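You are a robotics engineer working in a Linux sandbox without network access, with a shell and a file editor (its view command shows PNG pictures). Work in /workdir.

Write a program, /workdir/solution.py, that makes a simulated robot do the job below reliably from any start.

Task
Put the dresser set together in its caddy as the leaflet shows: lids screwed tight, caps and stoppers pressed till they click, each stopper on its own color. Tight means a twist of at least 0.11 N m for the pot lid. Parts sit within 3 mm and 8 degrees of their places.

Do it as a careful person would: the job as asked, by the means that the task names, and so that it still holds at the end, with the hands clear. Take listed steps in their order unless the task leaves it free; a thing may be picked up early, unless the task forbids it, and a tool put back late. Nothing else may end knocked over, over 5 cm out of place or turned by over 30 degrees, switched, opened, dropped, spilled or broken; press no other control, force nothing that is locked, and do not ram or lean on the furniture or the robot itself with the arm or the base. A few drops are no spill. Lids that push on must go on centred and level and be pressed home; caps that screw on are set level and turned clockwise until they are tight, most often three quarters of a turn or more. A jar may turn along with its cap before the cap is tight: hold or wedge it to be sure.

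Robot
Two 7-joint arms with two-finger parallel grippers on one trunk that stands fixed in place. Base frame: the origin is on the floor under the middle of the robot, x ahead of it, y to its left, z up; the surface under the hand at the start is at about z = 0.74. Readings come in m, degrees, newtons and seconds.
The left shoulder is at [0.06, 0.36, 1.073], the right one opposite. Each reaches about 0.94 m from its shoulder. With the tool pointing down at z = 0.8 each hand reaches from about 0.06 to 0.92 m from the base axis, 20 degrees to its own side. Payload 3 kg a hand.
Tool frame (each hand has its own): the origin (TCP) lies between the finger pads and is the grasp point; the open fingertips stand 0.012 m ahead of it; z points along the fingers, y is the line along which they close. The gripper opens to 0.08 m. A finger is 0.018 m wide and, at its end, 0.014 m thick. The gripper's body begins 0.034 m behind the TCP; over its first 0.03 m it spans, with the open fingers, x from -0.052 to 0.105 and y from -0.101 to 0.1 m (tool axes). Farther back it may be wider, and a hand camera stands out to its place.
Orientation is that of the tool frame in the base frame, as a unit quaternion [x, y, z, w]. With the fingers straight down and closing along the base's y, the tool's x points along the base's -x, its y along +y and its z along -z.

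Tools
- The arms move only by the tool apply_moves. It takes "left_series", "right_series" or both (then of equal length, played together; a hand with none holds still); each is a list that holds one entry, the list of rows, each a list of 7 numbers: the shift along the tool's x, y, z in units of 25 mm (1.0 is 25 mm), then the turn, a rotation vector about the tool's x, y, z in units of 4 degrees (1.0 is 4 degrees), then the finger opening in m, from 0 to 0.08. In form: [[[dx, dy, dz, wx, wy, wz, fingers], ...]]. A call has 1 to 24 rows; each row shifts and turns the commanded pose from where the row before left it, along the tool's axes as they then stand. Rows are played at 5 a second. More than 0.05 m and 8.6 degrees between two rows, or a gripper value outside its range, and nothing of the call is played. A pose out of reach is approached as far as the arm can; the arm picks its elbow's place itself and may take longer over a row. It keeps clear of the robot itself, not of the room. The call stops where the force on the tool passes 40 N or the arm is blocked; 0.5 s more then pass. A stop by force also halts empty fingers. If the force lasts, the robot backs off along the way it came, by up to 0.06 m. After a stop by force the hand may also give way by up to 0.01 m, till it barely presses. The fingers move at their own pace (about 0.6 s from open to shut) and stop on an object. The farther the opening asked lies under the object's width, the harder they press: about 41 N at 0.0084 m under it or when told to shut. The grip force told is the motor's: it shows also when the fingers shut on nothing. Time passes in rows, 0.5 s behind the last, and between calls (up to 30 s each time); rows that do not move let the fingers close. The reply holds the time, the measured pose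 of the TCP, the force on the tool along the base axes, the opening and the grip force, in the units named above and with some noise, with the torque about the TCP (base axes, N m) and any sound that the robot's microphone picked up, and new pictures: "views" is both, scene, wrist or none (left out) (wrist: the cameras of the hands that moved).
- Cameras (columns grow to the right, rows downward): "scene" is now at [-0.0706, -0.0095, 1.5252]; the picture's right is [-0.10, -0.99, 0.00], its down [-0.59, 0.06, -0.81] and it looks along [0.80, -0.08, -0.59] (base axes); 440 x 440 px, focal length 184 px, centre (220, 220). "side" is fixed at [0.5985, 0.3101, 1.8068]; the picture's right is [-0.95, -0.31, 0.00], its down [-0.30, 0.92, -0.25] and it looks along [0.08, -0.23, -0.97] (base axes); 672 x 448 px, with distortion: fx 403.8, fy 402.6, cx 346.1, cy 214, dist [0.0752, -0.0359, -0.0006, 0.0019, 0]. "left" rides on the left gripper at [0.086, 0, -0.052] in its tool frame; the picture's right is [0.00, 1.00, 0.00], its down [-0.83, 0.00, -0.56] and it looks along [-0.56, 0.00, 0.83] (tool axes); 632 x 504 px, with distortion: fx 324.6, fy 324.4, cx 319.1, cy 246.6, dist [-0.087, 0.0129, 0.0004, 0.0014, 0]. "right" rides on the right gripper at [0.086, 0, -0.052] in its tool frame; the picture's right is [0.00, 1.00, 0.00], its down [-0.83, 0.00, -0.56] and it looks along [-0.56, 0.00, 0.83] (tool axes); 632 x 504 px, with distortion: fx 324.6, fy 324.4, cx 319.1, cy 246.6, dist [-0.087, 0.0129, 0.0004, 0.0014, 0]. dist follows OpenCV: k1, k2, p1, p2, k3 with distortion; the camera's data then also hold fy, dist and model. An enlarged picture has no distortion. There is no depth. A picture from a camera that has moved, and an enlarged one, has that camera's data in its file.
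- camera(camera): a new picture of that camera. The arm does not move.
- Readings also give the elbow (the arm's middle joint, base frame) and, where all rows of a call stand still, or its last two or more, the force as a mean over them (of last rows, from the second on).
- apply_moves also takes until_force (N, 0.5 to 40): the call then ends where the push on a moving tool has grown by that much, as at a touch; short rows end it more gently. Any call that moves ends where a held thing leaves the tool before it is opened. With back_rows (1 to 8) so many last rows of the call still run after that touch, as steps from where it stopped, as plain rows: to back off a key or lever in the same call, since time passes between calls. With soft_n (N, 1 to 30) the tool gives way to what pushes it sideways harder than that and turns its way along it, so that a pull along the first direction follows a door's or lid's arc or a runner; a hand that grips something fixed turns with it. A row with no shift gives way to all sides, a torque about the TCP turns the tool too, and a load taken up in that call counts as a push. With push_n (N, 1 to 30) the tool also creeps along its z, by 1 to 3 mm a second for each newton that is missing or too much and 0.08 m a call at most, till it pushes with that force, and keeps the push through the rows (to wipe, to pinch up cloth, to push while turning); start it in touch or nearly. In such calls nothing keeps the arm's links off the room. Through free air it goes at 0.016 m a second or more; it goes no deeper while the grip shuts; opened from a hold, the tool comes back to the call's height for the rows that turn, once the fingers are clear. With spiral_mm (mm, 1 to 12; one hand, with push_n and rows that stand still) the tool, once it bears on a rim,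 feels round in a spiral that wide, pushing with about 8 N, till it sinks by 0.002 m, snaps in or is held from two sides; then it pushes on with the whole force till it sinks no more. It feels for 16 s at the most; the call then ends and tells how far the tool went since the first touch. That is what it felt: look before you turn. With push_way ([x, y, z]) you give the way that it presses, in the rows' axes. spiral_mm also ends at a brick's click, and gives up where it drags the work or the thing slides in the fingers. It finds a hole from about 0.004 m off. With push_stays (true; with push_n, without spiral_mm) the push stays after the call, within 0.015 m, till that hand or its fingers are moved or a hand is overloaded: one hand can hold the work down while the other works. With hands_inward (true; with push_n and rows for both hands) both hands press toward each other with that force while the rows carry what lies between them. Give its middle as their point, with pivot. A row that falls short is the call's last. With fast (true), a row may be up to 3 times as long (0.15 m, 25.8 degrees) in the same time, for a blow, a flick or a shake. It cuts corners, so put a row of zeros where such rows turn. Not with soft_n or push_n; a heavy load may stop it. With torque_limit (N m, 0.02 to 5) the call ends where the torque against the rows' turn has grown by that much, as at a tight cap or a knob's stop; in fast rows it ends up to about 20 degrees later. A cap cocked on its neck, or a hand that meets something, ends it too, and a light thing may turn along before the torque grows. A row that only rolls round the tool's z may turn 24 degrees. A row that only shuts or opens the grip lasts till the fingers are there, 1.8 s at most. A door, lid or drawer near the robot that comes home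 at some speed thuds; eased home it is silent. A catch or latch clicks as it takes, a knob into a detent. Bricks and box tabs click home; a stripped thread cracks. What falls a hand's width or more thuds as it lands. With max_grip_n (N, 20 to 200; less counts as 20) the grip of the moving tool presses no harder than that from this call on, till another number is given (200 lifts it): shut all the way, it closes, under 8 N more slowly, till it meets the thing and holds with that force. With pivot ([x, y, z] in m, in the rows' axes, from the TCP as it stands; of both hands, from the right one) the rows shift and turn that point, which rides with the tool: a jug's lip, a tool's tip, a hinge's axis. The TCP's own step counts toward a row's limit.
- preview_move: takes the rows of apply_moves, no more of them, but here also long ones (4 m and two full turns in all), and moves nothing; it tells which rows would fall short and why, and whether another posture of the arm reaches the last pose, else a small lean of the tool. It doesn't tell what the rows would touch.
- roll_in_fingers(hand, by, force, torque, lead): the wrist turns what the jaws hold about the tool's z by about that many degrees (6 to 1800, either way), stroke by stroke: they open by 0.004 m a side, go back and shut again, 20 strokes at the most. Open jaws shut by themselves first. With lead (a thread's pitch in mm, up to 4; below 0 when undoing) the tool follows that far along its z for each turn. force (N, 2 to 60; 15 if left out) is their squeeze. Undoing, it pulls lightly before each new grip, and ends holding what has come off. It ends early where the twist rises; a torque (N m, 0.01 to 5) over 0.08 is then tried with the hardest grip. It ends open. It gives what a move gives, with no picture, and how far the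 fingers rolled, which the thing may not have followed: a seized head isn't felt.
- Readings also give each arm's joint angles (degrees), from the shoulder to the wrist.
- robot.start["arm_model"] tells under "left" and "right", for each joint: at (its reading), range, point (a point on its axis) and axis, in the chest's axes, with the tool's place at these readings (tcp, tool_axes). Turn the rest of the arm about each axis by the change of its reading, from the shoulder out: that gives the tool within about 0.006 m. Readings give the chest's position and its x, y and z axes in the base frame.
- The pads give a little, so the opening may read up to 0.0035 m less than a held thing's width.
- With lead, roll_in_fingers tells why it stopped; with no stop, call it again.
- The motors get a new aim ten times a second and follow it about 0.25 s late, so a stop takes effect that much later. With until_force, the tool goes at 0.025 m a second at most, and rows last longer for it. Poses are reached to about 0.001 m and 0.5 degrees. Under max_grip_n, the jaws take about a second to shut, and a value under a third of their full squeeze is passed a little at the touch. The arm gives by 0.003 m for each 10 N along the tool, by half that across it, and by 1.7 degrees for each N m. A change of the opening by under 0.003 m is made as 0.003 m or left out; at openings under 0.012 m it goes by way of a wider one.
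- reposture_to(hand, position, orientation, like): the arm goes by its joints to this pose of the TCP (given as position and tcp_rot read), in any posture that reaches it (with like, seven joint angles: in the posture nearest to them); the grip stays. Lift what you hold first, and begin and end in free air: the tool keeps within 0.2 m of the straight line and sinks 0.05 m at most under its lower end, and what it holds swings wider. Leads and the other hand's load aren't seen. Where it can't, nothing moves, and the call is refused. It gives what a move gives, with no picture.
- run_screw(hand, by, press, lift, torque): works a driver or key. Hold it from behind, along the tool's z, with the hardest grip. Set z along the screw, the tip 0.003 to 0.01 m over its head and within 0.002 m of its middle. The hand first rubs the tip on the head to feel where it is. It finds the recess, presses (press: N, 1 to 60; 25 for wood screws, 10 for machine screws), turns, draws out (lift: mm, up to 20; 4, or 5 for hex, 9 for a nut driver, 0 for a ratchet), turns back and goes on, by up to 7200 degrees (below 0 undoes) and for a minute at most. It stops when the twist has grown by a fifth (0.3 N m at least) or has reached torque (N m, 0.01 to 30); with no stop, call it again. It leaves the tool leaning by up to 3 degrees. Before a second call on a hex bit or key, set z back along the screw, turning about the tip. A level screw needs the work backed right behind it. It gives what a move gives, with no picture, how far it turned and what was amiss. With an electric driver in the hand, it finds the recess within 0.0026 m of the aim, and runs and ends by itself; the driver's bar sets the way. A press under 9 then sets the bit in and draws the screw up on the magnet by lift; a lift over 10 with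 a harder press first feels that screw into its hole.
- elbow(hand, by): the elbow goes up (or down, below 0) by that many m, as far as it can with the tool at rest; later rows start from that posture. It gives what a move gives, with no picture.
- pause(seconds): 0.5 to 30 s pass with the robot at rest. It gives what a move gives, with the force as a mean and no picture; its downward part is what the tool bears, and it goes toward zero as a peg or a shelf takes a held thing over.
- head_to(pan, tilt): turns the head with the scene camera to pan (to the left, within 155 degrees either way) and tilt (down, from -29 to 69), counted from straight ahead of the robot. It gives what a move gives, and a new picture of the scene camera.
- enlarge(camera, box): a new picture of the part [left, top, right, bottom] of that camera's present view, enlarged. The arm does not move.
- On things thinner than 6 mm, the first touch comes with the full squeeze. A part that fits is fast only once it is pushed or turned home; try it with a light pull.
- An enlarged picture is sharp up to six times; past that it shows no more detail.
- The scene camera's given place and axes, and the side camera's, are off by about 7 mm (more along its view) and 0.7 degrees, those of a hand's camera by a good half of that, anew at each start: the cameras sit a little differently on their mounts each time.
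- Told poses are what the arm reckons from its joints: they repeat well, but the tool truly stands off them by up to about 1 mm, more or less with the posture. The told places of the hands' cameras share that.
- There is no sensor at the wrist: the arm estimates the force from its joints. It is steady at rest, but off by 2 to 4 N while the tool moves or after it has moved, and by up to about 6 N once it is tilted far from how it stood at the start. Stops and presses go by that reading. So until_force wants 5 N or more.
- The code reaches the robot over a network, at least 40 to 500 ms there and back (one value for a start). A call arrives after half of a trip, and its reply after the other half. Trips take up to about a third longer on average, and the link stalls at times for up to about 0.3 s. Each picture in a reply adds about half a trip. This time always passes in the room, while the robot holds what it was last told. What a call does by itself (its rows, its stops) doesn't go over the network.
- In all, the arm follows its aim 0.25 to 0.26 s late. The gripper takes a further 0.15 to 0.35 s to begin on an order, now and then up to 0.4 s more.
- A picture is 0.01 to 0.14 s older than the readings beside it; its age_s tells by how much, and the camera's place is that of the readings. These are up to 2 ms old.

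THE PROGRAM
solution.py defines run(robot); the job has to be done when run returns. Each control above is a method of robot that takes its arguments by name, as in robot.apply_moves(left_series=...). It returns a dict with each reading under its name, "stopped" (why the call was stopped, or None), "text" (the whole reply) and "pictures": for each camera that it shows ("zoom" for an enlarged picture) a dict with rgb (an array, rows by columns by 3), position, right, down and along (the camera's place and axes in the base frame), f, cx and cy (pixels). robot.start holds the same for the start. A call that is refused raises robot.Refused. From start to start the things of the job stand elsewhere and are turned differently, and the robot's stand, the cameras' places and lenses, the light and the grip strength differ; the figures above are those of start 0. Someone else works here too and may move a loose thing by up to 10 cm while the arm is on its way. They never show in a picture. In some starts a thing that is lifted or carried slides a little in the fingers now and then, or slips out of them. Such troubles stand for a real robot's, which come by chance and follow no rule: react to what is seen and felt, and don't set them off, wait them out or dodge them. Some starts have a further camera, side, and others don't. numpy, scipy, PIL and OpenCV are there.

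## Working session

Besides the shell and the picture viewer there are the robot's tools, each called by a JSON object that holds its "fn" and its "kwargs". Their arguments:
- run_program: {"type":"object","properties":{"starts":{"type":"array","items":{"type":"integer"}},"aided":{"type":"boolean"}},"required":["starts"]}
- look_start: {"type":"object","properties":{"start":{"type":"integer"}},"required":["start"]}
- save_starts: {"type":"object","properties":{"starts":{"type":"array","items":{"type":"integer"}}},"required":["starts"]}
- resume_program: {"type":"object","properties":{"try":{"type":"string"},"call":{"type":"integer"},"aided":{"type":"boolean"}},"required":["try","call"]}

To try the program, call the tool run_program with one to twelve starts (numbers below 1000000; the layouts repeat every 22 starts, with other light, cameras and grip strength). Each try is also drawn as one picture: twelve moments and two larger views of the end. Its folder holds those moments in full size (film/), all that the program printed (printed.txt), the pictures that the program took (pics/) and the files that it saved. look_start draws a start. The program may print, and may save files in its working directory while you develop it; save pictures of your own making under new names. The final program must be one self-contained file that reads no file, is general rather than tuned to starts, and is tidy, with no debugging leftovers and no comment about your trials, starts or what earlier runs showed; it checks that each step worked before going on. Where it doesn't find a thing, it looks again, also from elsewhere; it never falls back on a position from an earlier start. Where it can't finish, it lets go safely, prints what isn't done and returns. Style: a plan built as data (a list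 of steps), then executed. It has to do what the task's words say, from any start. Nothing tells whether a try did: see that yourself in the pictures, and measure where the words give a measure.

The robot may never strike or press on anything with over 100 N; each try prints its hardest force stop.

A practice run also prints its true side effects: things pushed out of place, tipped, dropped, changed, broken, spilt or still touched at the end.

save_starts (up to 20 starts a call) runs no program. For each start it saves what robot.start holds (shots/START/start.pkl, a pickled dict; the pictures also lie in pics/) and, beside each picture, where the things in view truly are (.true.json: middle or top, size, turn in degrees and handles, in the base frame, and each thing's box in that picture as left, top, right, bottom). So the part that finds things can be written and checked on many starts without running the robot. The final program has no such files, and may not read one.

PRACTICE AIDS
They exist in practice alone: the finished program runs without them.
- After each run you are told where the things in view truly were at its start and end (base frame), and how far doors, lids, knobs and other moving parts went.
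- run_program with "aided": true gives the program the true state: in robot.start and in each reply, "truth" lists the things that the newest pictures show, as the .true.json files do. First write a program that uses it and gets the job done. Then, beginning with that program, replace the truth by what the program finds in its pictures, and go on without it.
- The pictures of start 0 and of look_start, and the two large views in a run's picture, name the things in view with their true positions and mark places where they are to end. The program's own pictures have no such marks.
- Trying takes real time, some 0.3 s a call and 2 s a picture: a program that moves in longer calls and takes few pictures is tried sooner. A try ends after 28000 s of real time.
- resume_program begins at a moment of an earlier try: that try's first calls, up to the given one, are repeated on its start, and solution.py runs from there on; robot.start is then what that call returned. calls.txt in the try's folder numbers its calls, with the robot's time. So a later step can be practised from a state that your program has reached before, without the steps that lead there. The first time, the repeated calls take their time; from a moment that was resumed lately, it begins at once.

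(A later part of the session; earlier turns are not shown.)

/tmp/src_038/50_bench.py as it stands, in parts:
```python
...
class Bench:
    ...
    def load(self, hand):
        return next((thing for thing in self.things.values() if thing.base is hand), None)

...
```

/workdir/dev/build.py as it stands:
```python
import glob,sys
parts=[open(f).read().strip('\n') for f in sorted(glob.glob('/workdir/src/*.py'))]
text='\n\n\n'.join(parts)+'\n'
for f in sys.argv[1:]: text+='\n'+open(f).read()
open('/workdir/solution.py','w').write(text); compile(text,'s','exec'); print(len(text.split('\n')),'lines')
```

```bash
cd /workdir; cat > /tmp/around.py <<'E'
import sys,glob,os
from PIL import Image, ImageDraw
rows=[]
for a in sys.argv[2:]:
    s,n,before,after=a.split(':')
    fs=sorted(f for f in glob.glob(f'/workdir/runs/040_start{s}/pics/*.png') if 'scene' not in f and 'side' not in os.path.basename(f))
    k=next(i for i,f in enumerate(fs) if int(os.path.basename(f)[:3])>=int(n))
    rows.append((s,fs[k-int(before):k+int(after)]))
cols=max(len(r[1]) for r in rows); w=1900//cols; h=w*504//632
W=Image.new('RGB',(w*cols,h*len(rows)))
for r,(s,fs) in enumerate(rows):
    for c,f in enumerate(fs):
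        im=Image.open(f).convert('RGB').resize((w,h),Image.LANCZOS); ImageDraw.Draw(im).text((5,5),s+' '+os.path.basename(f),fill=(255,255,0)); W.paste(im,(w*c,h*r))
W.save(sys.argv[1])
E
python /tmp/around.py /tmp/a1.png 105:193:4:2 108:58:4:2 109:166:4:2 109:212:4:2 112:40:4:2
python - <<'E'
import json,glob,os
for s in (103,111):
    fs=sorted(f for f in glob.glob(f'/workdir/runs/040_start{s}/pics/*.json') if 'scene' not in f and 'side' not in os.path.basename(f))
    print(s,' '.join('%s(%.2f,%.2f,%.2f)'%(os.path.basename(f)[:5],*json.load(open(f))['position']) for f in fs[14:]))
E
```

```text
103 026_r(0.64,-0.20,1.17) 029_l(0.65,0.20,1.16) 032_r(0.67,-0.25,1.13) 035_l(0.68,0.25,1.13) 038_r(0.60,-0.15,1.16) 041_l(0.57,0.31,0.93) 044_l(0.57,0.31,0.85) 049_l(0.68,0.14,0.87) 051_l(0.68,0.14,0.85) 056_l(0.68,0.14,0.88) 059_r(0.60,0.13,0.90) 062_r(0.60,0.13,0.83) 066_r(0.69,-0.16,0.85) 069_r(0.69,-0.15,0.83) 071_r(0.69,-0.15,0.83) 073_r(0.69,-0.15,0.83) 078_r(0.69,-0.15,0.86) 079_r(0.94,-0.18,0.96) 082_r(0.94,-0.18,0.86) 086_r(0.81,0.14,0.92) 089_r(0.81,0.14,0.89) 091_r(0.81,0.14,0.90) 096_r(0.81,0.14,0.94) 100_l(0.70,0.18,0.93) 102_l(0.70,0.18,0.87) 110_l(0.85,0.13,0.85) 114_l(0.85,0.13,0.90) 117_r(0.76,-0.40,0.93) 120_r(0.76,-0.40,0.83) 124_r(0.69,-0.15,0.88) 126_r(0.69,-0.14,0.86) 131_r(0.69,-0.14,0.91) 132_r(0.65,-0.12,0.93) 134_r(0.65,-0.12,0.87) 140_r(0.65,-0.12,0.85) 144_r(0.64,-0.11,0.90) 147_l(0.97,0.19,0.97) 149_l(0.98,0.20,0.92) 154_l(0.82,-0.08,0.94) 156_l(0.82,-0.08,0.91) 160_l(0.82,-0.08,0.95) 161_l(0.93,0.43,0.94) 164_l(0.93,0.43,0.90) 168_l(0.87,-0.01,0.91) 170_l(0.87,-0.01,0.89) 174_l(0.87,-0.01,0.92) 175_l(0.79,0.38,0.95) 178_l(0.79,0.37,0.90) 182_l(0.90,0.07,0.91) 184_l(0.90,0.07,0.89) 186_l(0.90,0.07,0.89) 188_l(0.90,0.07,0.89) 193_l(0.90,0.07,0.92)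 196_r(0.61,-0.31,0.93) 198_r(0.61,-0.31,0.86) 202_r(0.72,-0.13,0.92) 204_r(0.72,-0.14,0.90) 209_r(0.72,-0.13,0.94) 210_r(0.72,-0.13,0.95) 212_r(0.72,-0.13,0.92) 217_r(0.72,-0.13,0.95) 218_r(0.69,-0.26,0.96) 220_r(0.69,-0.26,0.89) 225_r(0.86,-0.01,0.96) 227_r(0.86,-0.01,0.94) 229_r(0.86,-0.01,0.94) 233_r(0.86,-0.01,0.98) 235_l(0.72,0.06,0.93) 238_l(0.72,0.06,0.90) 245_l(0.72,0.06,0.92) 247_r(0.59,-0.34,0.93) 249_r(0.59,-0.34,0.86) 254_r(0.57,-0.06,0.85) 256_r(0.57,-0.06,0.83) 262_l(0.63,0.07,0.95) 264_l(0.63,0.07,0.87) 268_l(0.90,0.09,0.95) 271_l(0.90,0.09,0.92) 273_l(0.90,0.09,0.92) 277_l(0.90,0.09,0.96) 278_l(0.90,0.07,0.96) 280_l(0.90,0.07,0.93) 287_l(0.90,0.07,0.96) 291_r(0.75,-0.27,0.94) 293_r(0.75,-0.27,0.90) 297_r(0.82,0.05,0.89) 299_r(0.81,0.05,0.87) 301_r(0.82,0.05,0.87) 305_r(0.82,0.05,0.91) 306_r(0.79,-0.31,0.93) 309_r(0.79,-0.31,0.88) 314_r(0.67,0.07,0.87) 316_r(0.67,0.07,0.85) 318_r(0.67,0.07,0.85) 322_r(0.67,0.07,0.88) 323_r(0.67,-0.21,0.90) 325_r(0.67,-0.21,0.83) 329_r(0.65,0.07,0.89) 332_r(0.65,0.07,0.87) 334_r(0.65,0.07,0.87) 336_r(0.65,0.07,0.87) 340_r(0.65,0.07,0.89) 342_l(0.70,0.12,0.93) 344_l(0.70,0.12,0.89) 352_l(0.70,0.12,0.92) 355_r(0.72,-0.40,0.94) 357_r(0.72,-0.40,0.87) 361_r(0.77,-0.06,0.93) 363_r(0.77,-0.06,0.91) 365_r(0.77,-0.06,0.91) 369_r(0.77,-0.06,0.93) 371_l(0.69,0.08,0.93) 374_l(0.69,0.08,0.89) 379_l(0.69,0.08,0.92)
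111 026_r(0.65,-0.20,1.16) 029_l(0.65,0.20,1.16) 032_r(0.68,-0.25,1.13) 035_l(0.67,0.25,1.13) 038_r(0.60,-0.14,1.16) 041_l(0.51,0.29,0.95) 043_l(0.51,0.29,0.87) 050_l(0.85,0.06,0.89) 052_l(0.85,0.05,0.87) 057_l(0.85,0.05,0.90) 061_r(0.56,0.12,0.90) 064_r(0.56,0.12,0.83) 068_r(0.77,-0.23,0.85) 071_r(0.77,-0.23,0.83) 073_r(0.77,-0.23,0.83) 075_r(0.78,-0.23,0.83) 080_r(0.77,-0.23,0.86) 081_r(0.87,-0.35,0.96) 084_r(0.87,-0.35,0.86) 088_r(0.83,0.05,0.92) 091_r(0.83,0.05,0.90) 095_r(0.83,0.05,0.94) 099_l(0.69,0.08,0.93) 102_l(0.70,0.08,0.87) 109_l(0.85,0.11,0.85) 113_l(0.85,0.10,0.90) 115_r(0.77,-0.31,0.93) 117_r(0.77,-0.31,0.83) 122_r(0.75,-0.21,0.88) 124_r(0.75,-0.21,0.86) 126_r(0.75,-0.21,0.86) 131_r(0.75,-0.21,0.91) 132_r(0.73,-0.20,0.93) 134_r(0.73,-0.20,0.87) 140_r(0.72,-0.20,0.84) 144_r(0.72,-0.19,0.90) 146_l(0.73,0.26,0.93) 148_l(0.73,0.26,0.88) 152_l(0.58,0.15,0.87) 155_l(0.58,0.15,0.85) 161_r(0.69,0.04,0.95) 163_r(0.69,0.04,0.90) 168_r(0.91,-0.13,0.91) 170_r(0.91,-0.13,0.88) 172_r(0.91,-0.13,0.89) 174_r(0.91,-0.13,0.89) 178_r(0.91,-0.13,0.92) 182_l(0.72,0.49,0.93) 184_l(0.72,0.49,0.88) 188_l(0.62,0.31,0.87) 190_l(0.62,0.31,0.85) 198_r(0.69,0.24,0.96) 200_r(0.71,0.25,0.92) 205_l(0.54,0.24,0.97) 207_l(0.81,0.23,0.93) 208_l(0.65,0.27,0.99) 209_l(0.72,0.38,0.93) 211_l(0.72,0.38,0.88) 216_l(0.69,0.17,0.87) 218_l(0.68,0.17,0.85) 224_r(0.68,0.06,0.96) 226_r(0.68,0.06,0.92) 231_r(0.90,-0.04,0.92) 233_r(0.90,-0.04,0.90) 237_r(0.90,-0.04,0.93) 240_l(0.78,0.37,0.96) 242_l(0.78,0.37,0.92) 247_l(0.90,0.04,0.92) 249_l(0.90,0.05,0.90) 253_l(0.90,0.04,0.93) 256_r(0.61,-0.36,0.95) 258_r(0.61,-0.36,0.88) 263_r(0.91,-0.12,0.95) 265_r(0.91,-0.13,0.93) 269_r(0.92,-0.13,0.96) 270_r(0.92,-0.11,0.96) 272_r(0.92,-0.11,0.93) 279_r(0.92,-0.11,0.95) 281_r(0.70,-0.32,0.96) 283_r(0.70,-0.32,0.89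) 287_r(0.90,-0.04,0.96) 289_r(0.88,-0.04,0.94) 291_r(0.90,-0.04,0.94) 293_r(0.90,-0.04,0.94) 297_r(0.90,-0.04,0.98) 298_r(0.91,-0.02,0.97) 300_r(0.91,-0.02,0.94) 307_r(0.91,-0.02,0.97) 308_r(0.73,-0.37,0.93) 310_r(0.73,-0.37,0.86) 314_r(0.73,-0.04,0.85) 316_r(0.73,-0.04,0.83) 324_l(0.67,-0.01,0.96) 326_l(0.67,-0.01,0.89) 330_l(0.90,0.04,0.96) 332_l(0.90,0.05,0.94) 336_l(0.90,0.04,0.98) 337_l(0.91,0.03,0.97) 339_l(0.91,0.03,0.94) 345_l(0.91,0.03,0.97) 348_r(0.71,-0.36,0.90) 350_r(0.71,-0.36,0.85) 354_r(0.71,-0.08,0.85) 356_r(0.71,-0.08,0.83) 360_r(0.71,-0.08,0.86) 361_r(0.65,-0.35,0.93) 363_r(0.65,-0.35,0.88) 368_r(0.70,-0.01,0.87) 370_r(0.70,-0.02,0.85) 372_r(0.70,-0.01,0.85) 374_r(0.70,-0.01,0.85) 378_r(0.70,-0.01,0.88) 379_r(0.67,-0.27,0.90) 381_r(0.67,-0.27,0.83) 385_r(0.70,0.03,0.89) 387_r(0.70,0.03,0.87) 392_r(0.70,0.04,0.89) 393_r(0.69,-0.04,0.92) 395_r(0.69,-0.04,0.88) 401_r(0.69,-0.04,0.91) 402_r(0.68,-0.46,0.95) 404_r(0.67,-0.46,0.87) 408_r(0.82,-0.11,0.93) 410_r(0.83,-0.11,0.91) 414_r(0.83,-0.11,0.93) 415_r(0.85,-0.10,0.93) 418_r(0.85,-0.11,0.89) 423_r(0.85,-0.10,0.92)
```

View /tmp/a1.png

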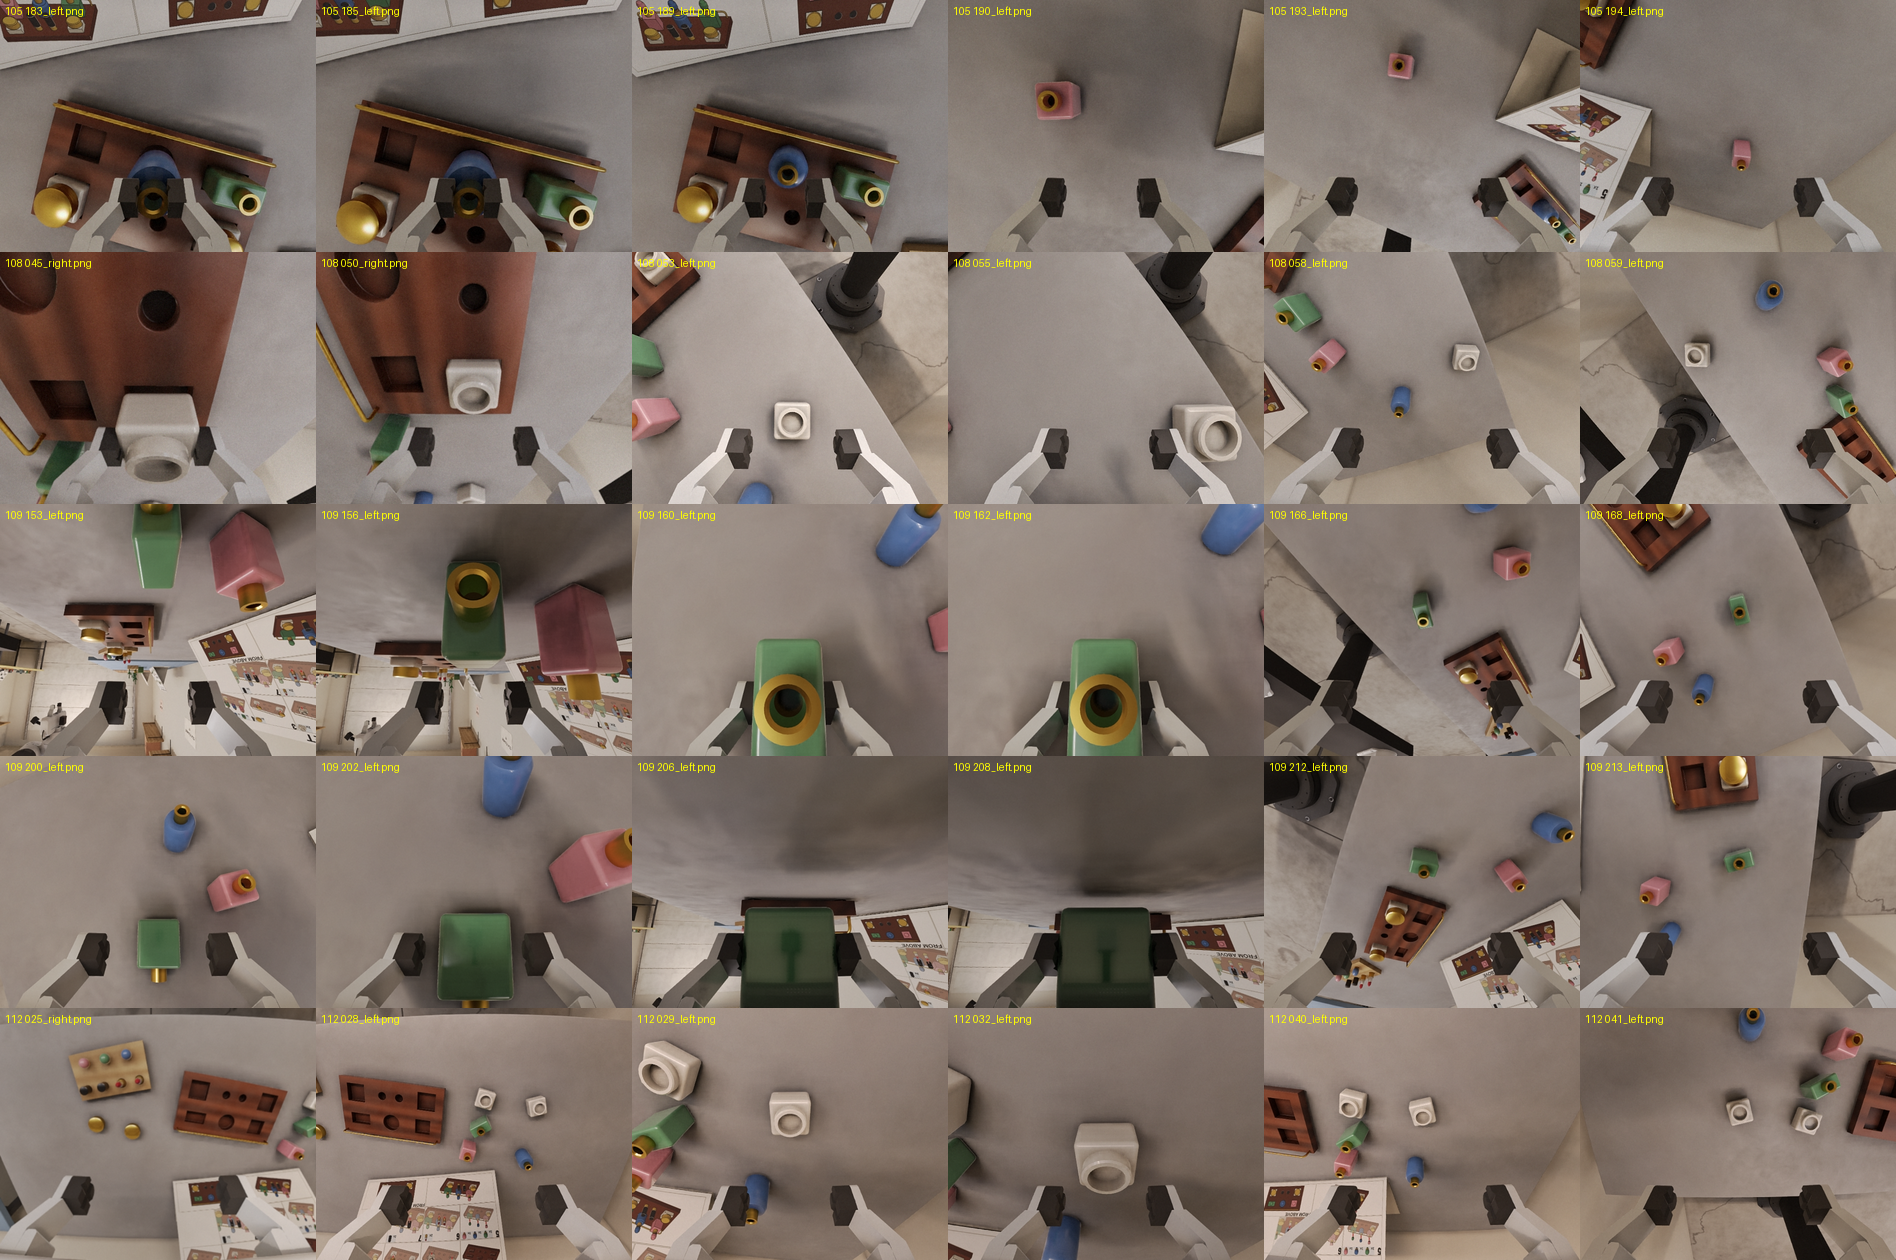

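```bash
cd /workdir; python /tmp/around.py /tmp/a2.png 109:153:7:0 109:166:0:7 109:200:7:0 111:205:5:2 111:211:1:6; python - <<'E'
import json,glob,os
for s,a,b in ((109,130,235),(112,25,60)):
    fs=sorted(f for f in glob.glob(f'/workdir/runs/040_start{s}/pics/*.json') if 'scene' not in f and 'side' not in os.path.basename(f) and a<=int(os.path.basename(f)[:3])<=b)
    print(s,' '.join('%s(%.2f,%.2f,%.2f)'%(os.path.basename(f)[:5],*json.load(open(f))['position']) for f in fs))
E
```

```text
109 130_r(0.64,-0.04,0.84) 134_r(0.65,-0.04,0.90) 136_l(0.82,0.20,0.97) 138_l(0.82,0.21,0.92) 147_l(0.91,0.22,0.97) 150_l(0.62,0.22,0.94) 151_l(0.79,0.18,1.00) 153_l(0.77,0.40,0.86) 156_l(0.77,0.40,0.80) 160_l(0.69,0.30,0.90) 162_l(0.69,0.30,0.88) 166_l(0.76,0.43,1.05) 168_l(0.66,0.25,1.08) 169_l(0.64,0.32,1.08) 170_l(0.65,0.31,0.97) 172_l(0.65,0.31,0.92) 180_l(0.59,0.32,0.98) 182_l(0.84,0.19,0.94) 183_l(0.71,0.31,1.00) 184_l(0.56,0.35,0.93) 187_l(0.55,0.35,0.84) 191_l(0.70,0.22,0.84) 193_l(0.70,0.22,0.82) 200_l(0.75,0.30,0.98) 202_l(0.75,0.31,0.89) 206_l(0.66,0.35,0.79) 208_l(0.66,0.35,0.77) 212_l(0.61,0.37,1.05) 213_l(0.69,0.18,1.08) 216_l(0.84,0.24,1.05) 217_l(0.67,0.28,0.97) 219_l(0.67,0.28,0.92) 223_l(0.82,-0.07,0.93) 226_l(0.82,-0.07,0.91) 230_l(0.82,-0.07,0.94) 231_l(0.91,0.45,0.95) 233_l(0.91,0.45,0.90)
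112 025_r(0.64,-0.20,1.16) 028_l(0.65,0.20,1.17) 029_l(0.66,0.34,0.93) 032_l(0.66,0.34,0.85) 040_l(0.60,0.36,1.04) 041_l(0.79,0.36,1.07) 043_l(0.74,0.41,1.07) 044_l(0.72,0.44,0.93) 047_l(0.72,0.44,0.85) 052_l(0.74,0.16,0.87) 055_l(0.74,0.16,0.85) 060_l(0.74,0.16,0.88)
```

View /tmp/a2.png

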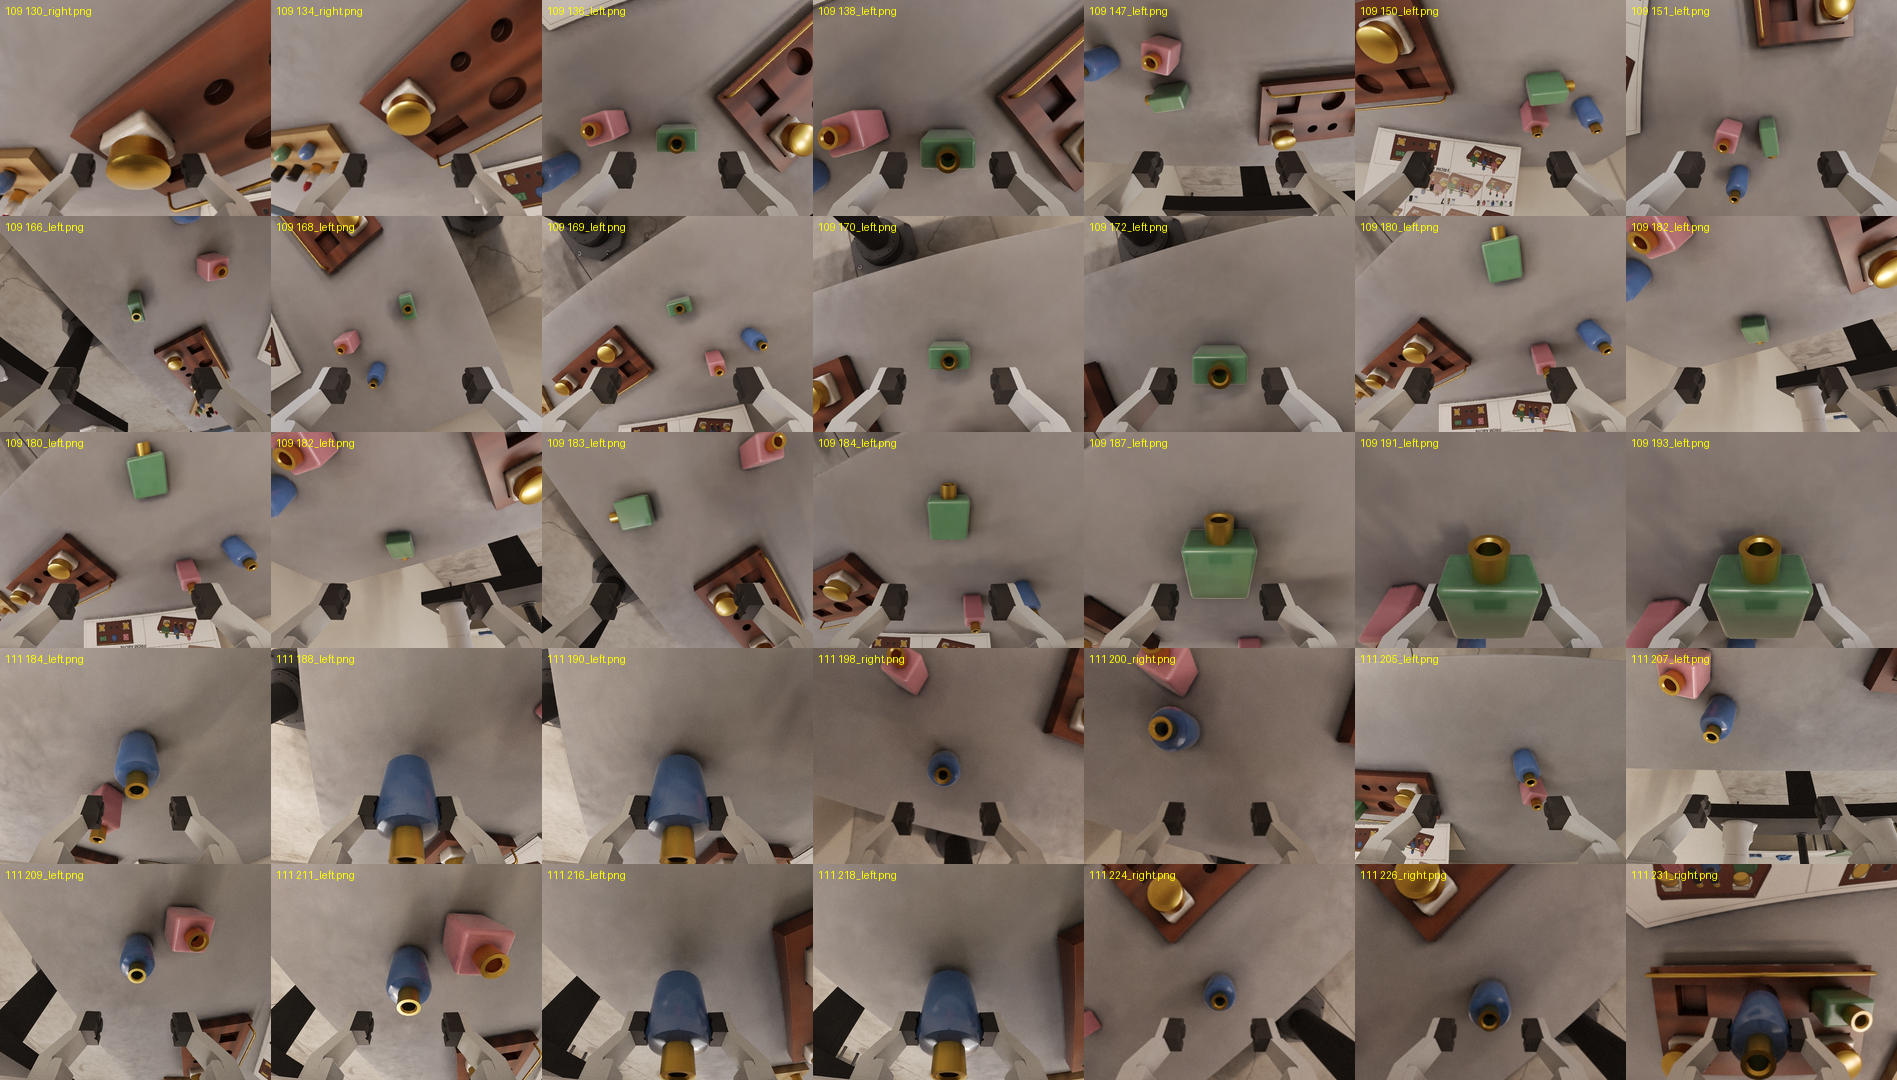

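```bash
cd /workdir; cat runs/040_start109/pics/138_left.json; echo; cat runs/040_start109/pics/147_left.json; echo; sed -n 112,165p runs/040_start109/calls.txt | tr '\n' ';'; echo; cat dev/hooks.py; cp solution.py /tmp/solution_final_040.py; rm -rf /tmp/src_040; cp -r src /tmp/src_040
```

```text
{"position": [0.8218, 0.2056, 0.9246], "right": [-0.5454, -0.8382, 0.0029], "down": [-0.8381, 0.5453, -0.0131], "along": [0.0093, -0.0097, -0.9999], "f": 324.6, "cx": 319.1, "cy": 246.6, "fy": 324.4, "dist": [-0.087, 0.0129, 0.0004, 0.0014, 0], "model": "radial", "age_s": 0.024}
{"position": [0.9075, 0.2196, 0.9745], "right": [-0.0007, -1.0, -0.0027], "down": [-0.8237, -0.001, 0.5671], "along": [-0.5671, 0.0026, -0.8237], "f": 324.6, "cx": 319.1, "cy": 246.6, "fy": 324.4, "dist": [-0.087, 0.0129, 0.0004, 0.0014, 0], "model": "radial", "age_s": 0.029}
112 439.0 s apply_moves;113 445.0 s apply_moves;114 449.4 s apply_moves;115 455.3 s apply_moves;116 456.5 s apply_moves;117 460.5 s apply_moves;118 478.6 s apply_moves;119 479.8 s apply_moves;120 482.3 s apply_moves;121 483.5 s apply_moves;122 486.8 s apply_moves;123 488.6 s apply_moves;124 490.2 s apply_moves;125 494.0 s apply_moves;126 496.2 s apply_moves;127 497.3 s apply_moves;128 500.2 s apply_moves;129 502.1 s apply_moves;130 503.9 s apply_moves;131 507.4 s apply_moves;132 513.5 s apply_moves;133 517.2 s apply_moves;134 528.4 s apply_moves;135 530.5 s apply_moves;136 531.7 s apply_moves;137 534.9 s apply_moves;138 536.8 s apply_moves;139 538.4 s apply_moves;140 540.3 s apply_moves;141 541.7 s apply_moves;142 543.5 s apply_moves;143 545.8 s apply_moves;144 552.1 s apply_moves;145 553.2 s apply_moves;146 557.2 s apply_moves;147 576.9 s apply_moves;148 579.6 s apply_moves;149 580.7 s apply_moves;150 583.4 s apply_moves;151 585.2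 s apply_moves;152 586.7 s apply_moves;153 590.1 s apply_moves;154 592.1 s apply_moves;155 593.2 s apply_moves;156 596.0 s apply_moves;157 597.9 s apply_moves;158 599.6 s apply_moves;159 603.6 s apply_moves;160 610.3 s apply_moves;161 611.9 s apply_moves;162 614.7 s apply_moves;163 615.8 s apply_moves;164 618.4 s apply_moves;165 620.3 s apply_moves;

# ======================= development hooks =======================
import pickle as _pk, time as _time
np.set_printoptions(suppress=True,precision=2,linewidth=200)
_LOG=open('log.txt','w',buffering=1); say=print
def log(*a): say(*a,file=_LOG)
_N={'view':0,'call':0,'verbose':False}
def _desc(p): return f"({p[0,3]*1e3:.1f},{p[1,3]*1e3:.1f},{p[2,3]*1e3:.1f}|{yaw_of(p):.1f},{lean_of(p):.1f})"
def _fd(f): return f"seen {f.seen:.2f} edges {f.edges:.2f} paint {f.paint:.2f}"
_view=Hand.view
def _v(self):
    v=_view(self); _N['view']+=1; v.n=_N['view']
    pic=dict(self.reply['pictures'][self.side]); cv2.imwrite(f"v{v.n:03d}.png",pic.pop('rgb')[:,:,::-1])
    b=_N.get('bench')
    state={n:(t.pose, getattr(t.base,'name',None) or getattr(t.base,'side',None),t.lost) for n,t in b.things.items() if t.local is not None} if b else None
    _pk.dump(dict(pic=pic,tool=v.tool,mount=self.mount,opening=self.opening,grey=v.grey,side=self.side,truth=self.reply.get('truth'),state=state),open(f"v{v.n:03d}.pkl",'wb'))
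    log(f"    view {v.n} {self.side} call {_N['call']} t={self.reply['time']} tool {_desc(self.pose)}")
    return v
Hand.view=_v
_note=Hand.note
def _n(self,reply):
    self.force,self.torque=np.array(reply[self.side+'_ft_force']),np.array(reply[self.side+'_ft_torque'])
    r=_note(self,reply); _N['call']+= 'arm_model' not in reply; _N['t']=reply['time']
    ex=[l for l in reply['text'].split('\n') if l and not l.startswith(('time','left_','right_','chest','head pan','stops so far','pictures','It is shown')) and 'joints allow' not in l] if 'arm_model' not in reply else []
    if ex or _N.get('verbose'): log(f"    [{_N['call']}] t={reply['time']} {self.side} {_desc(self.pose)} F{self.force} T{self.torque*10}e-1 g{self.opening*1e3:.1f}/{reply[self.side+'_grasp_force']} j7 {self.roll} el {np.array(reply[self.side+'_elbow'])*100}",[e.replace("the force on the tool changed by as much as was asked; the commanded pose now lies on the row's line, as far along as the tool got","UF")[:330] for e in ex])
    return r
Hand.note=_n
_binit=Bench.__init__
def _bi(self,robot):
    _binit(self,robot); _N['bench']=self
Bench.__init__=_bi
_cal=Hand.calibrate
def _c(self,views,poses):
    r=_cal(self,views,poses); d=inverse(self.told_mount)@self.mount
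    log('  calibrated',self.side,len(views),'views; mount',(self.mount-self.told_mount)[:3,3]*1e3,np.degrees(rotation_between(self.told_mount,self.mount)),'bias',round(self.bias[2]*1e3,2),'err',round(r[1],2),'caddy',_desc(r[0]))
    return r
Hand.calibrate=_c
_mi=Mishap.__init__
def _m(self,*a):
    log('  MISHAP',f"[{_N['call']}] v{_N['view']}",*a); _mi(self,*a)
Mishap.__init__=_m
def _dump(b):
    for n,t in b.things.items(): log('   ',n,_desc(t.pose) if t.local is not None else None,'LOST' if t.lost else '')
_follow=Bench.follow
def _f(self,view,thing,*a,**k):
    p=thing.pose; _N['fit']=None
    try: return _follow(self,view,thing,*a,**k)
    finally: log(f"      follow {thing.name}",f"d={(thing.pose-p)[:3,3]*1e3} -> {_desc(thing.pose)} {_fd(_N['fit'])}" if _N['fit'] else 'unseen')
Bench.follow=_f
_rf=refine
def refine(*a,**k):
    _N['fit']=_rf(*a,**k); return _N['fit']
_ne=find_near_edge
def find_near_edge(v):
    e=_ne(v); log('  EDGE',e); return e
_ho=Bench.check_seat
def _h(self,view,thing,depth):
    base=thing.base
    try: return _ho(self,view,thing,depth)
    finally: log(f"  HEIGHT {thing.name} {_desc(inverse(base.pose)@_N['fit'].pose)} {_fd(_N['fit'])}" if _N['fit'] else '  HEIGHT none')
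Bench.check_seat=_h
_ts=Bench.take_stock
def _t(self,view):
    m=self.missing(); t0=_time.process_time(); _ts(self,view)
    if any(t.local is None for t in m) or len(m)>len(self.missing()): log(f"  STOCK v{view.n} {_time.process_time()-t0:.1f}s",[f"{t.name}{_desc(t.pose)}" for t in m if not t.lost and t.base is not self.board],'missing',[t.name for t in self.missing()])
Bench.take_stock=_t
_ex=Bench.examine
def _e(self,thing,guess):
    t0=_time.process_time(); n=_N['view']; f=_ex(self,thing,guess)
    log(f"  EXAMINE {thing.name} v{n+1} at {_desc(guess)} -> {_desc(f.pose)} {_fd(f)} {_time.process_time()-t0:.1f}s"); return f
Bench.examine=_e
_fh=fit_held
def fit_held(view,kind,grip,last):
    tool=view.tool; f=_fh(view,kind,grip,last); g=inverse(tool)@f.pose; d=(carry(g,kind.shape.middle)-carry(grip,kind.shape.middle))*1e3; r=np.degrees(rotation_between(grip,g))
    log(f"      held d={d} rot={r} -> {_desc(f.pose)} {_fd(f)}",'SLID' if np.abs(d).max()>3 or np.abs(r).max()>4 else ''); return f
_pr=plan_route
def plan_route(bench,thing,target):
    t0=_time.process_time(); r,last=_pr(bench,thing,target)
    if r.hand is None: log(f"  ROUTE {thing.name} none {_time.process_time()-t0:.1f}s"); return r,last
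    log(f"  ROUTE {thing.name} {r.hand.side} cost {r.cost:.1f} h {r.grasp.tool[2,3]*1e3:.0f} w {r.grasp.width*1e3:.1f} pick {_desc(thing.pose@r.grasp.tool)} place {_desc(r.goal@r.grasp.tool)} goal {_desc(r.goal)} last {last} {_time.process_time()-t0:.1f}s"); return r,last
_hv=Handler.hover
def _hov(self,*a,**k):
    _N['target']=_hv(self,*a,**k); _N['thing']=a[0]; return _N['target']
Handler.hover=_hov
_mv=Hand.move
def _mov(self,*a,**k):
    r=_mv(self,*a,**k)
    if _N.get('target') is not None:
        t=_N['thing']; log(f"  LOWERED {t.name} d={(t.pose-_N['target'])[:3,3]*1e3} F={self.force}",'touch' if r else 'NO TOUCH'); _N['target']=None
    return r
Hand.move=_mov
def _wrap(name):
    f=getattr(Job,name)
    def g(self,part,*a):
        _N['verbose']=True; log(f"===== {name} {part.name} [{_N['call']}] t={_N['t']}"); return f(self,part,*a)
    setattr(Job,name,g)
for _x in ('set','screw','press'): _wrap(_x)
_run=run
def run(robot):
    try: _run(robot)
    finally: log('END',_N['call'],'calls',_N['view'],'views t',_N.get('t')); _dump(_N['bench'])
_hd=Handler.handiest
def _hdl(self,thing,options):
    t0=_time.process_time(); h,g=_hd(self,thing,options)
    if len(options)>500: log(f"  ROUTE makeshift {thing.name} {h.side} cost {g.cost:.1f} w {g.width*1e3:.1f} give {g.give*1e3:.0f} pick {_desc(thing.pose@g.tool)} {_time.process_time()-t0:.1f}s")
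    return h,g
Handler.handiest=_hdl
_pd=plan_drag
def plan_drag(bench,thing):
    r=_pd(bench,thing); log(f"  ROUTE drag {thing.name}",f"{r.hand.side} cost {r.cost:.1f} at {_desc(thing.pose@r.grasp.tool)} goal {_desc(r.goal)}" if r.hand else 'none'); return r
_tc=Bench.turned_caddy
def _tcd(self,view,lid):
    r=_tc(self,view,lid); log(f"      TURNED {angle_between(r,self.caddy.pose):.2f} {_desc(r)}"); return r
Bench.turned_caddy=_tcd
import resource as _rs
_run2=run
def run(robot):
    try: _run2(robot)
    finally: log('MAXRSS',_rs.getrusage(_rs.RUSAGE_SELF).ru_maxrss//1000)
```

```bash
cd /workdir; cat src/40_arms.py | sed -n '/^class Hand/,$p'
```

```text
class Hand:
    """One arm with its gripper and camera."""

    def __init__(self, robot, side):
        self.robot, self.side = robot, side
        self.linkage = Linkage(robot.start, side)
        self.told_mount = inverse(self.linkage.first) @ camera_pose(robot.start["pictures"][side])
        self.mount, self.bias, self.grey = self.told_mount, np.zeros(3), None
        self.clicks = 0
        self.note(robot.start)
        self.fingers = min(self.opening, 0.08)

    def note(self, reply):
        def reading(name):
            return reply[f"{self.side}_{name}"]

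        self.pose = frame(reading("position") + self.bias, Rotation.from_quat(reading("tcp_rot")).as_matrix())
        self.opening, self.roll = reading("opening"), reading("joint angles")[6]
        self.clicks += "snap" in reply.get("heard", "")
        self.reply = reply
        return reply

    def play(self, poses, **options):
        """Steps through the poses from where the tool stands; returns why it was stopped, if it was."""
        rows = []
        for a, b in zip([self.pose] + poses, poses):
            step = inverse(a) @ b
            spin = Rotation.from_matrix(step[:3, :3]).as_rotvec(degrees=True)
            rows.append([float(v) for v in (*step[:3, 3] / 0.025, *spin / 4, self.fingers)])
        views = options.pop("views", "none")
        while rows:
            batch, rows = rows[:24], rows[24:]
            self.note(self.robot.apply_moves(**{f"{self.side}_series": [batch]}, **options,
                                             views="none" if rows else views))
            if self.reply["stopped"]:
                break
        return self.reply["stopped"]

    def move(self, goal, step=0.045, **options):
        return self.play(self.linkage.glide(self.pose, goal, step), **options)

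    def set_fingers(self, opening, squeeze=GENTLE_GRIP):
        self.fingers = min(opening, 0.08)
        self.play([self.pose], max_grip_n=squeeze)

    def pressing(self, force):
        """The options for a move all through which the tool presses straight down with that force."""
        return {"push_n": force, "push_way": [float(v) for v in -self.pose[2, :3]]}

    def push(self, force, **options):
        """Presses down with that force for a moment; what is over 30 N comes from going deeper."""
        self.play([self.pose] * 8, **self.pressing(min(force, 30)), **options)
        if force > 30:
            self.move(raised(self.pose, -0.008), step=0.001, until_force=force - 30)

    def screw(self, degrees, torque):
        """Turns what is between the fingers clockwise; returns whether it was the torque that ended it."""
        self.note(self.robot.roll_in_fingers(hand=self.side, by=degrees, force=30, torque=torque, lead=3))
        self.fingers = min(self.opening, 0.08)
        return "rose to the torque" in self.reply["text"]

    def view(self):
        """What the hand's camera shows now."""
        picture = (self.reply.get("pictures") or {}).get(self.side)
        if picture is None:
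            self.play([self.pose], views="wrist")
            picture = self.reply["pictures"][self.side]
        # The picture's axes are told more finely than the tool's quaternion.
        self.pose = frame(self.pose[:3, 3], (camera_pose(picture) @ inverse(self.told_mount))[:3, :3])
        view = View(picture, self.pose, self.mount, fingers_at(round(self.opening / MM)), self.grey)
        self.grey = view.grey
        return view

    def looking_at(self, point, heading, tilt, distance):
        """The tool pose from which the camera has the point a little above its picture's middle."""
        pose = tool_pose((0, 0, 0), heading, tilt)
        return shifted(pose, point - carry(pose @ self.mount, unit(np.array([0, -0.12, 1])) * distance))

    def calibrate(self, views, poses):
        """Finds the camera's true seat on the hand, and the arm's error in height, from fits of the caddy
        in several views. Returns the caddy's pose and the error (pixels) that is left."""
        marks = grid((-135, 0, 135), (-75, 0, 75), [23]) * MM
        seen = [carry(inverse(view.pose) @ pose, marks) for view, pose in zip(views, poses)]
        guess = upright(*np.mean([pose[:2, 3] for pose in poses], 0), TABLE, yaw_of(poses[0]))
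        spread = np.r_[np.diag(slack((5, 5, 5), (0.5, 0.5, 0.5))), np.diag(slack((20, 20, 2), (0, 0, 3)))]

        def unpack(x):
            step = x * spread
            return nudged(self.told_mount, step[:6], self.told_mount[:3, 3]), nudged(guess, step[6:], guess[:3, 3])

        def errors(x):
            mount, caddy = unpack(x)
            due = [carry(inverse(view.tool @ mount) @ caddy, marks) for view in views]
            return np.r_[(unit(np.array(due)) - unit(np.array(seen))).ravel() * views[0].focal[0], 0.5 * x]

        answer = least_squares(errors, np.zeros(12))
        self.mount, caddy = unpack(answer.x)
        rise = TABLE - caddy[2, 3]
        self.bias, self.pose = self.bias + rise * UP, raised(self.pose, rise)
        return raised(caddy, rise), np.sqrt(np.mean(answer.fun[:-12] ** 2))
```

```bash
cd /workdir; python dev/build.py dev/hooks.py; wc -l solution.py; sed -n 98,112p runs/040_start109/calls.txt | tr '\n' ';'
```

```text
2082 lines
2081 solution.py
98 393.5 s roll_in_fingers;99 394.7 s apply_moves;100 409.4 s roll_in_fingers;101 411.2 s apply_moves;102 412.4 s apply_moves;103 418.1 s apply_moves;104 423.8 s apply_moves;105 425.8 s apply_moves;106 427.0 s apply_moves;107 430.4 s apply_moves;108 432.2 s apply_moves;109 433.7 s apply_moves;110 435.7 s apply_moves;111 437.2 s apply_moves;112 439.0 s apply_moves;
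```

{"fn": "run_program", "kwargs": {"starts": [109,112], "aided": true}}

```text
start 109: the program ran to its end; ended at 886 s after 300 calls; force stops 0; side effects: none; picture: runs/041_start109/film.png
truly, at the start (base frame, m): dresser caddy middle [0.741, 0.007, 0.764], turned -82.0 degrees; scent bottle middle [0.855, 0.301, 0.775], turned -107.0 degrees; scent bottle middle [0.846, 0.41, 0.775], turned -73.0 degrees; scent bottle middle [0.788, 0.227, 0.775], turned -124.0 degrees; cream pot middle [0.619, 0.251, 0.76], turned -65.0 degrees; open lipstick middle [0.754, -0.274, 0.773], turned -116.0 degrees; cream pot middle [0.706, 0.223, 0.76], turned -84.0 degrees; open lipstick middle [0.735, -0.314, 0.773], turned -116.0 degrees; bottle stopper middle [0.649, -0.352, 0.765], turned -116.0 degrees; bottle stopper middle [0.693, -0.262, 0.765], turned -116.0 degrees; bottle stopper middle [0.671, -0.307, 0.765], turned -116.0 degrees; pot lid middle [0.853, -0.186, 0.748], turned -99.0 degrees; lipstick cap middle [0.715, -0.353, 0.763], turned -116.0 degrees; pot lid middle [0.916, -0.265, 0.748], turned -85.0 degrees; lipstick cap middle [0.696, -0.393, 0.763], turned -116.0 degrees; stopper board middle [0.698, -0.32, 0.748], turned -116.0 degrees
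truly, at the end (base frame, m): dresser caddy middle [0.741, 0.007, 0.764], turned -82.0 degrees; scent bottle middle [0.763, 0.096, 0.783], turned -82.0 degrees; scent bottle middle [0.774, 0.011, 0.783], turned -96.0 degrees; scent bottle middle [0.785, -0.072, 0.783], turned -82.0 degrees; cream pot middle [0.718, -0.089, 0.768], turned 97.0 degrees; open lipstick middle [0.703, 0.024, 0.777], turned -97.0 degrees; cream pot middle [0.693, 0.093, 0.768], turned -81.0 degrees; open lipstick middle [0.709, -0.02, 0.777], turned -166.0 degrees; bottle stopper middle [0.763, 0.096, 0.828], turned 24.0 degrees; bottle stopper middle [0.774, 0.011, 0.828], turned -52.0 degrees; bottle stopper middle [0.785, -0.072, 0.828], turned -98.0 degrees; pot lid middle [0.718, -0.089, 0.787], turned 134.0 degrees; lipstick cap middle [0.703, 0.024, 0.795], turned 14.0 degrees; pot lid middle [0.693, 0.093, 0.787], turned 89.0 degrees; lipstick cap middle [0.709, -0.02, 0.795], turned -68.0 degrees; stopper board middle [0.698, -0.32, 0.748], turned -116.0 degrees

start 112: the program ran to its end; ended at 765 s after 300 calls; force stops 0; side effects: none; picture: runs/041_start112/film.png
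truly, at the start (base frame, m): dresser caddy middle [0.749, -0.018, 0.764], turned -99.0 degrees; scent bottle middle [0.864, 0.18, 0.775], turned -109.0 degrees; scent bottle middle [0.895, 0.34, 0.775], turned -70.0 degrees; scent bottle middle [0.792, 0.214, 0.775], turned -61.0 degrees; cream pot middle [0.724, 0.226, 0.76], turned -107.0 degrees; open lipstick middle [0.674, -0.248, 0.773], turned -81.0 degrees; cream pot middle [0.743, 0.36, 0.76], turned -75.0 degrees; open lipstick middle [0.681, -0.292, 0.773], turned -81.0 degrees; bottle stopper middle [0.633, -0.372, 0.765], turned -81.0 degrees; bottle stopper middle [0.617, -0.273, 0.765], turned -81.0 degrees; bottle stopper middle [0.625, -0.323, 0.765], turned -81.0 degrees; pot lid middle [0.811, -0.275, 0.748], turned -87.0 degrees; lipstick cap middle [0.688, -0.335, 0.763], turned -81.0 degrees; pot lid middle [0.79, -0.373, 0.748], turned -124.0 degrees; lipstick cap middle [0.695, -0.379, 0.763], turned -81.0 degrees; stopper board middle [0.655, -0.318, 0.748], turned -81.0 degrees
truly, at the end (base frame, m): dresser caddy middle [0.749, -0.018, 0.764], turned -100.0 degrees; scent bottle middle [0.797, 0.06, 0.783], turned -99.0 degrees; scent bottle middle [0.783, -0.025, 0.783], turned -110.0 degrees; scent bottle middle [0.768, -0.107, 0.783], turned -100.0 degrees; cream pot middle [0.698, -0.103, 0.768], turned -99.0 degrees; open lipstick middle [0.718, 0.009, 0.777], turned -114.0 degrees; cream pot middle [0.729, 0.079, 0.768], turned -99.0 degrees; open lipstick middle [0.711, -0.034, 0.777], turned -85.0 degrees; bottle stopper middle [0.797, 0.06, 0.828], turned 5.0 degrees; bottle stopper middle [0.783, -0.025, 0.828], turned 5.0 degrees; bottle stopper middle [0.768, -0.107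, 0.828], turned -72.0 degrees; pot lid middle [0.729, 0.079, 0.787], turned 129.0 degrees; lipstick cap middle [0.718, 0.009, 0.795], turned -10.0 degrees; pot lid middle [0.698, -0.103, 0.787], turned 76.0 degrees; lipstick cap middle [0.711, -0.034, 0.795], turned -29.0 degrees; stopper board middle [0.655, -0.318, 0.748], turned -81.0 degrees
```

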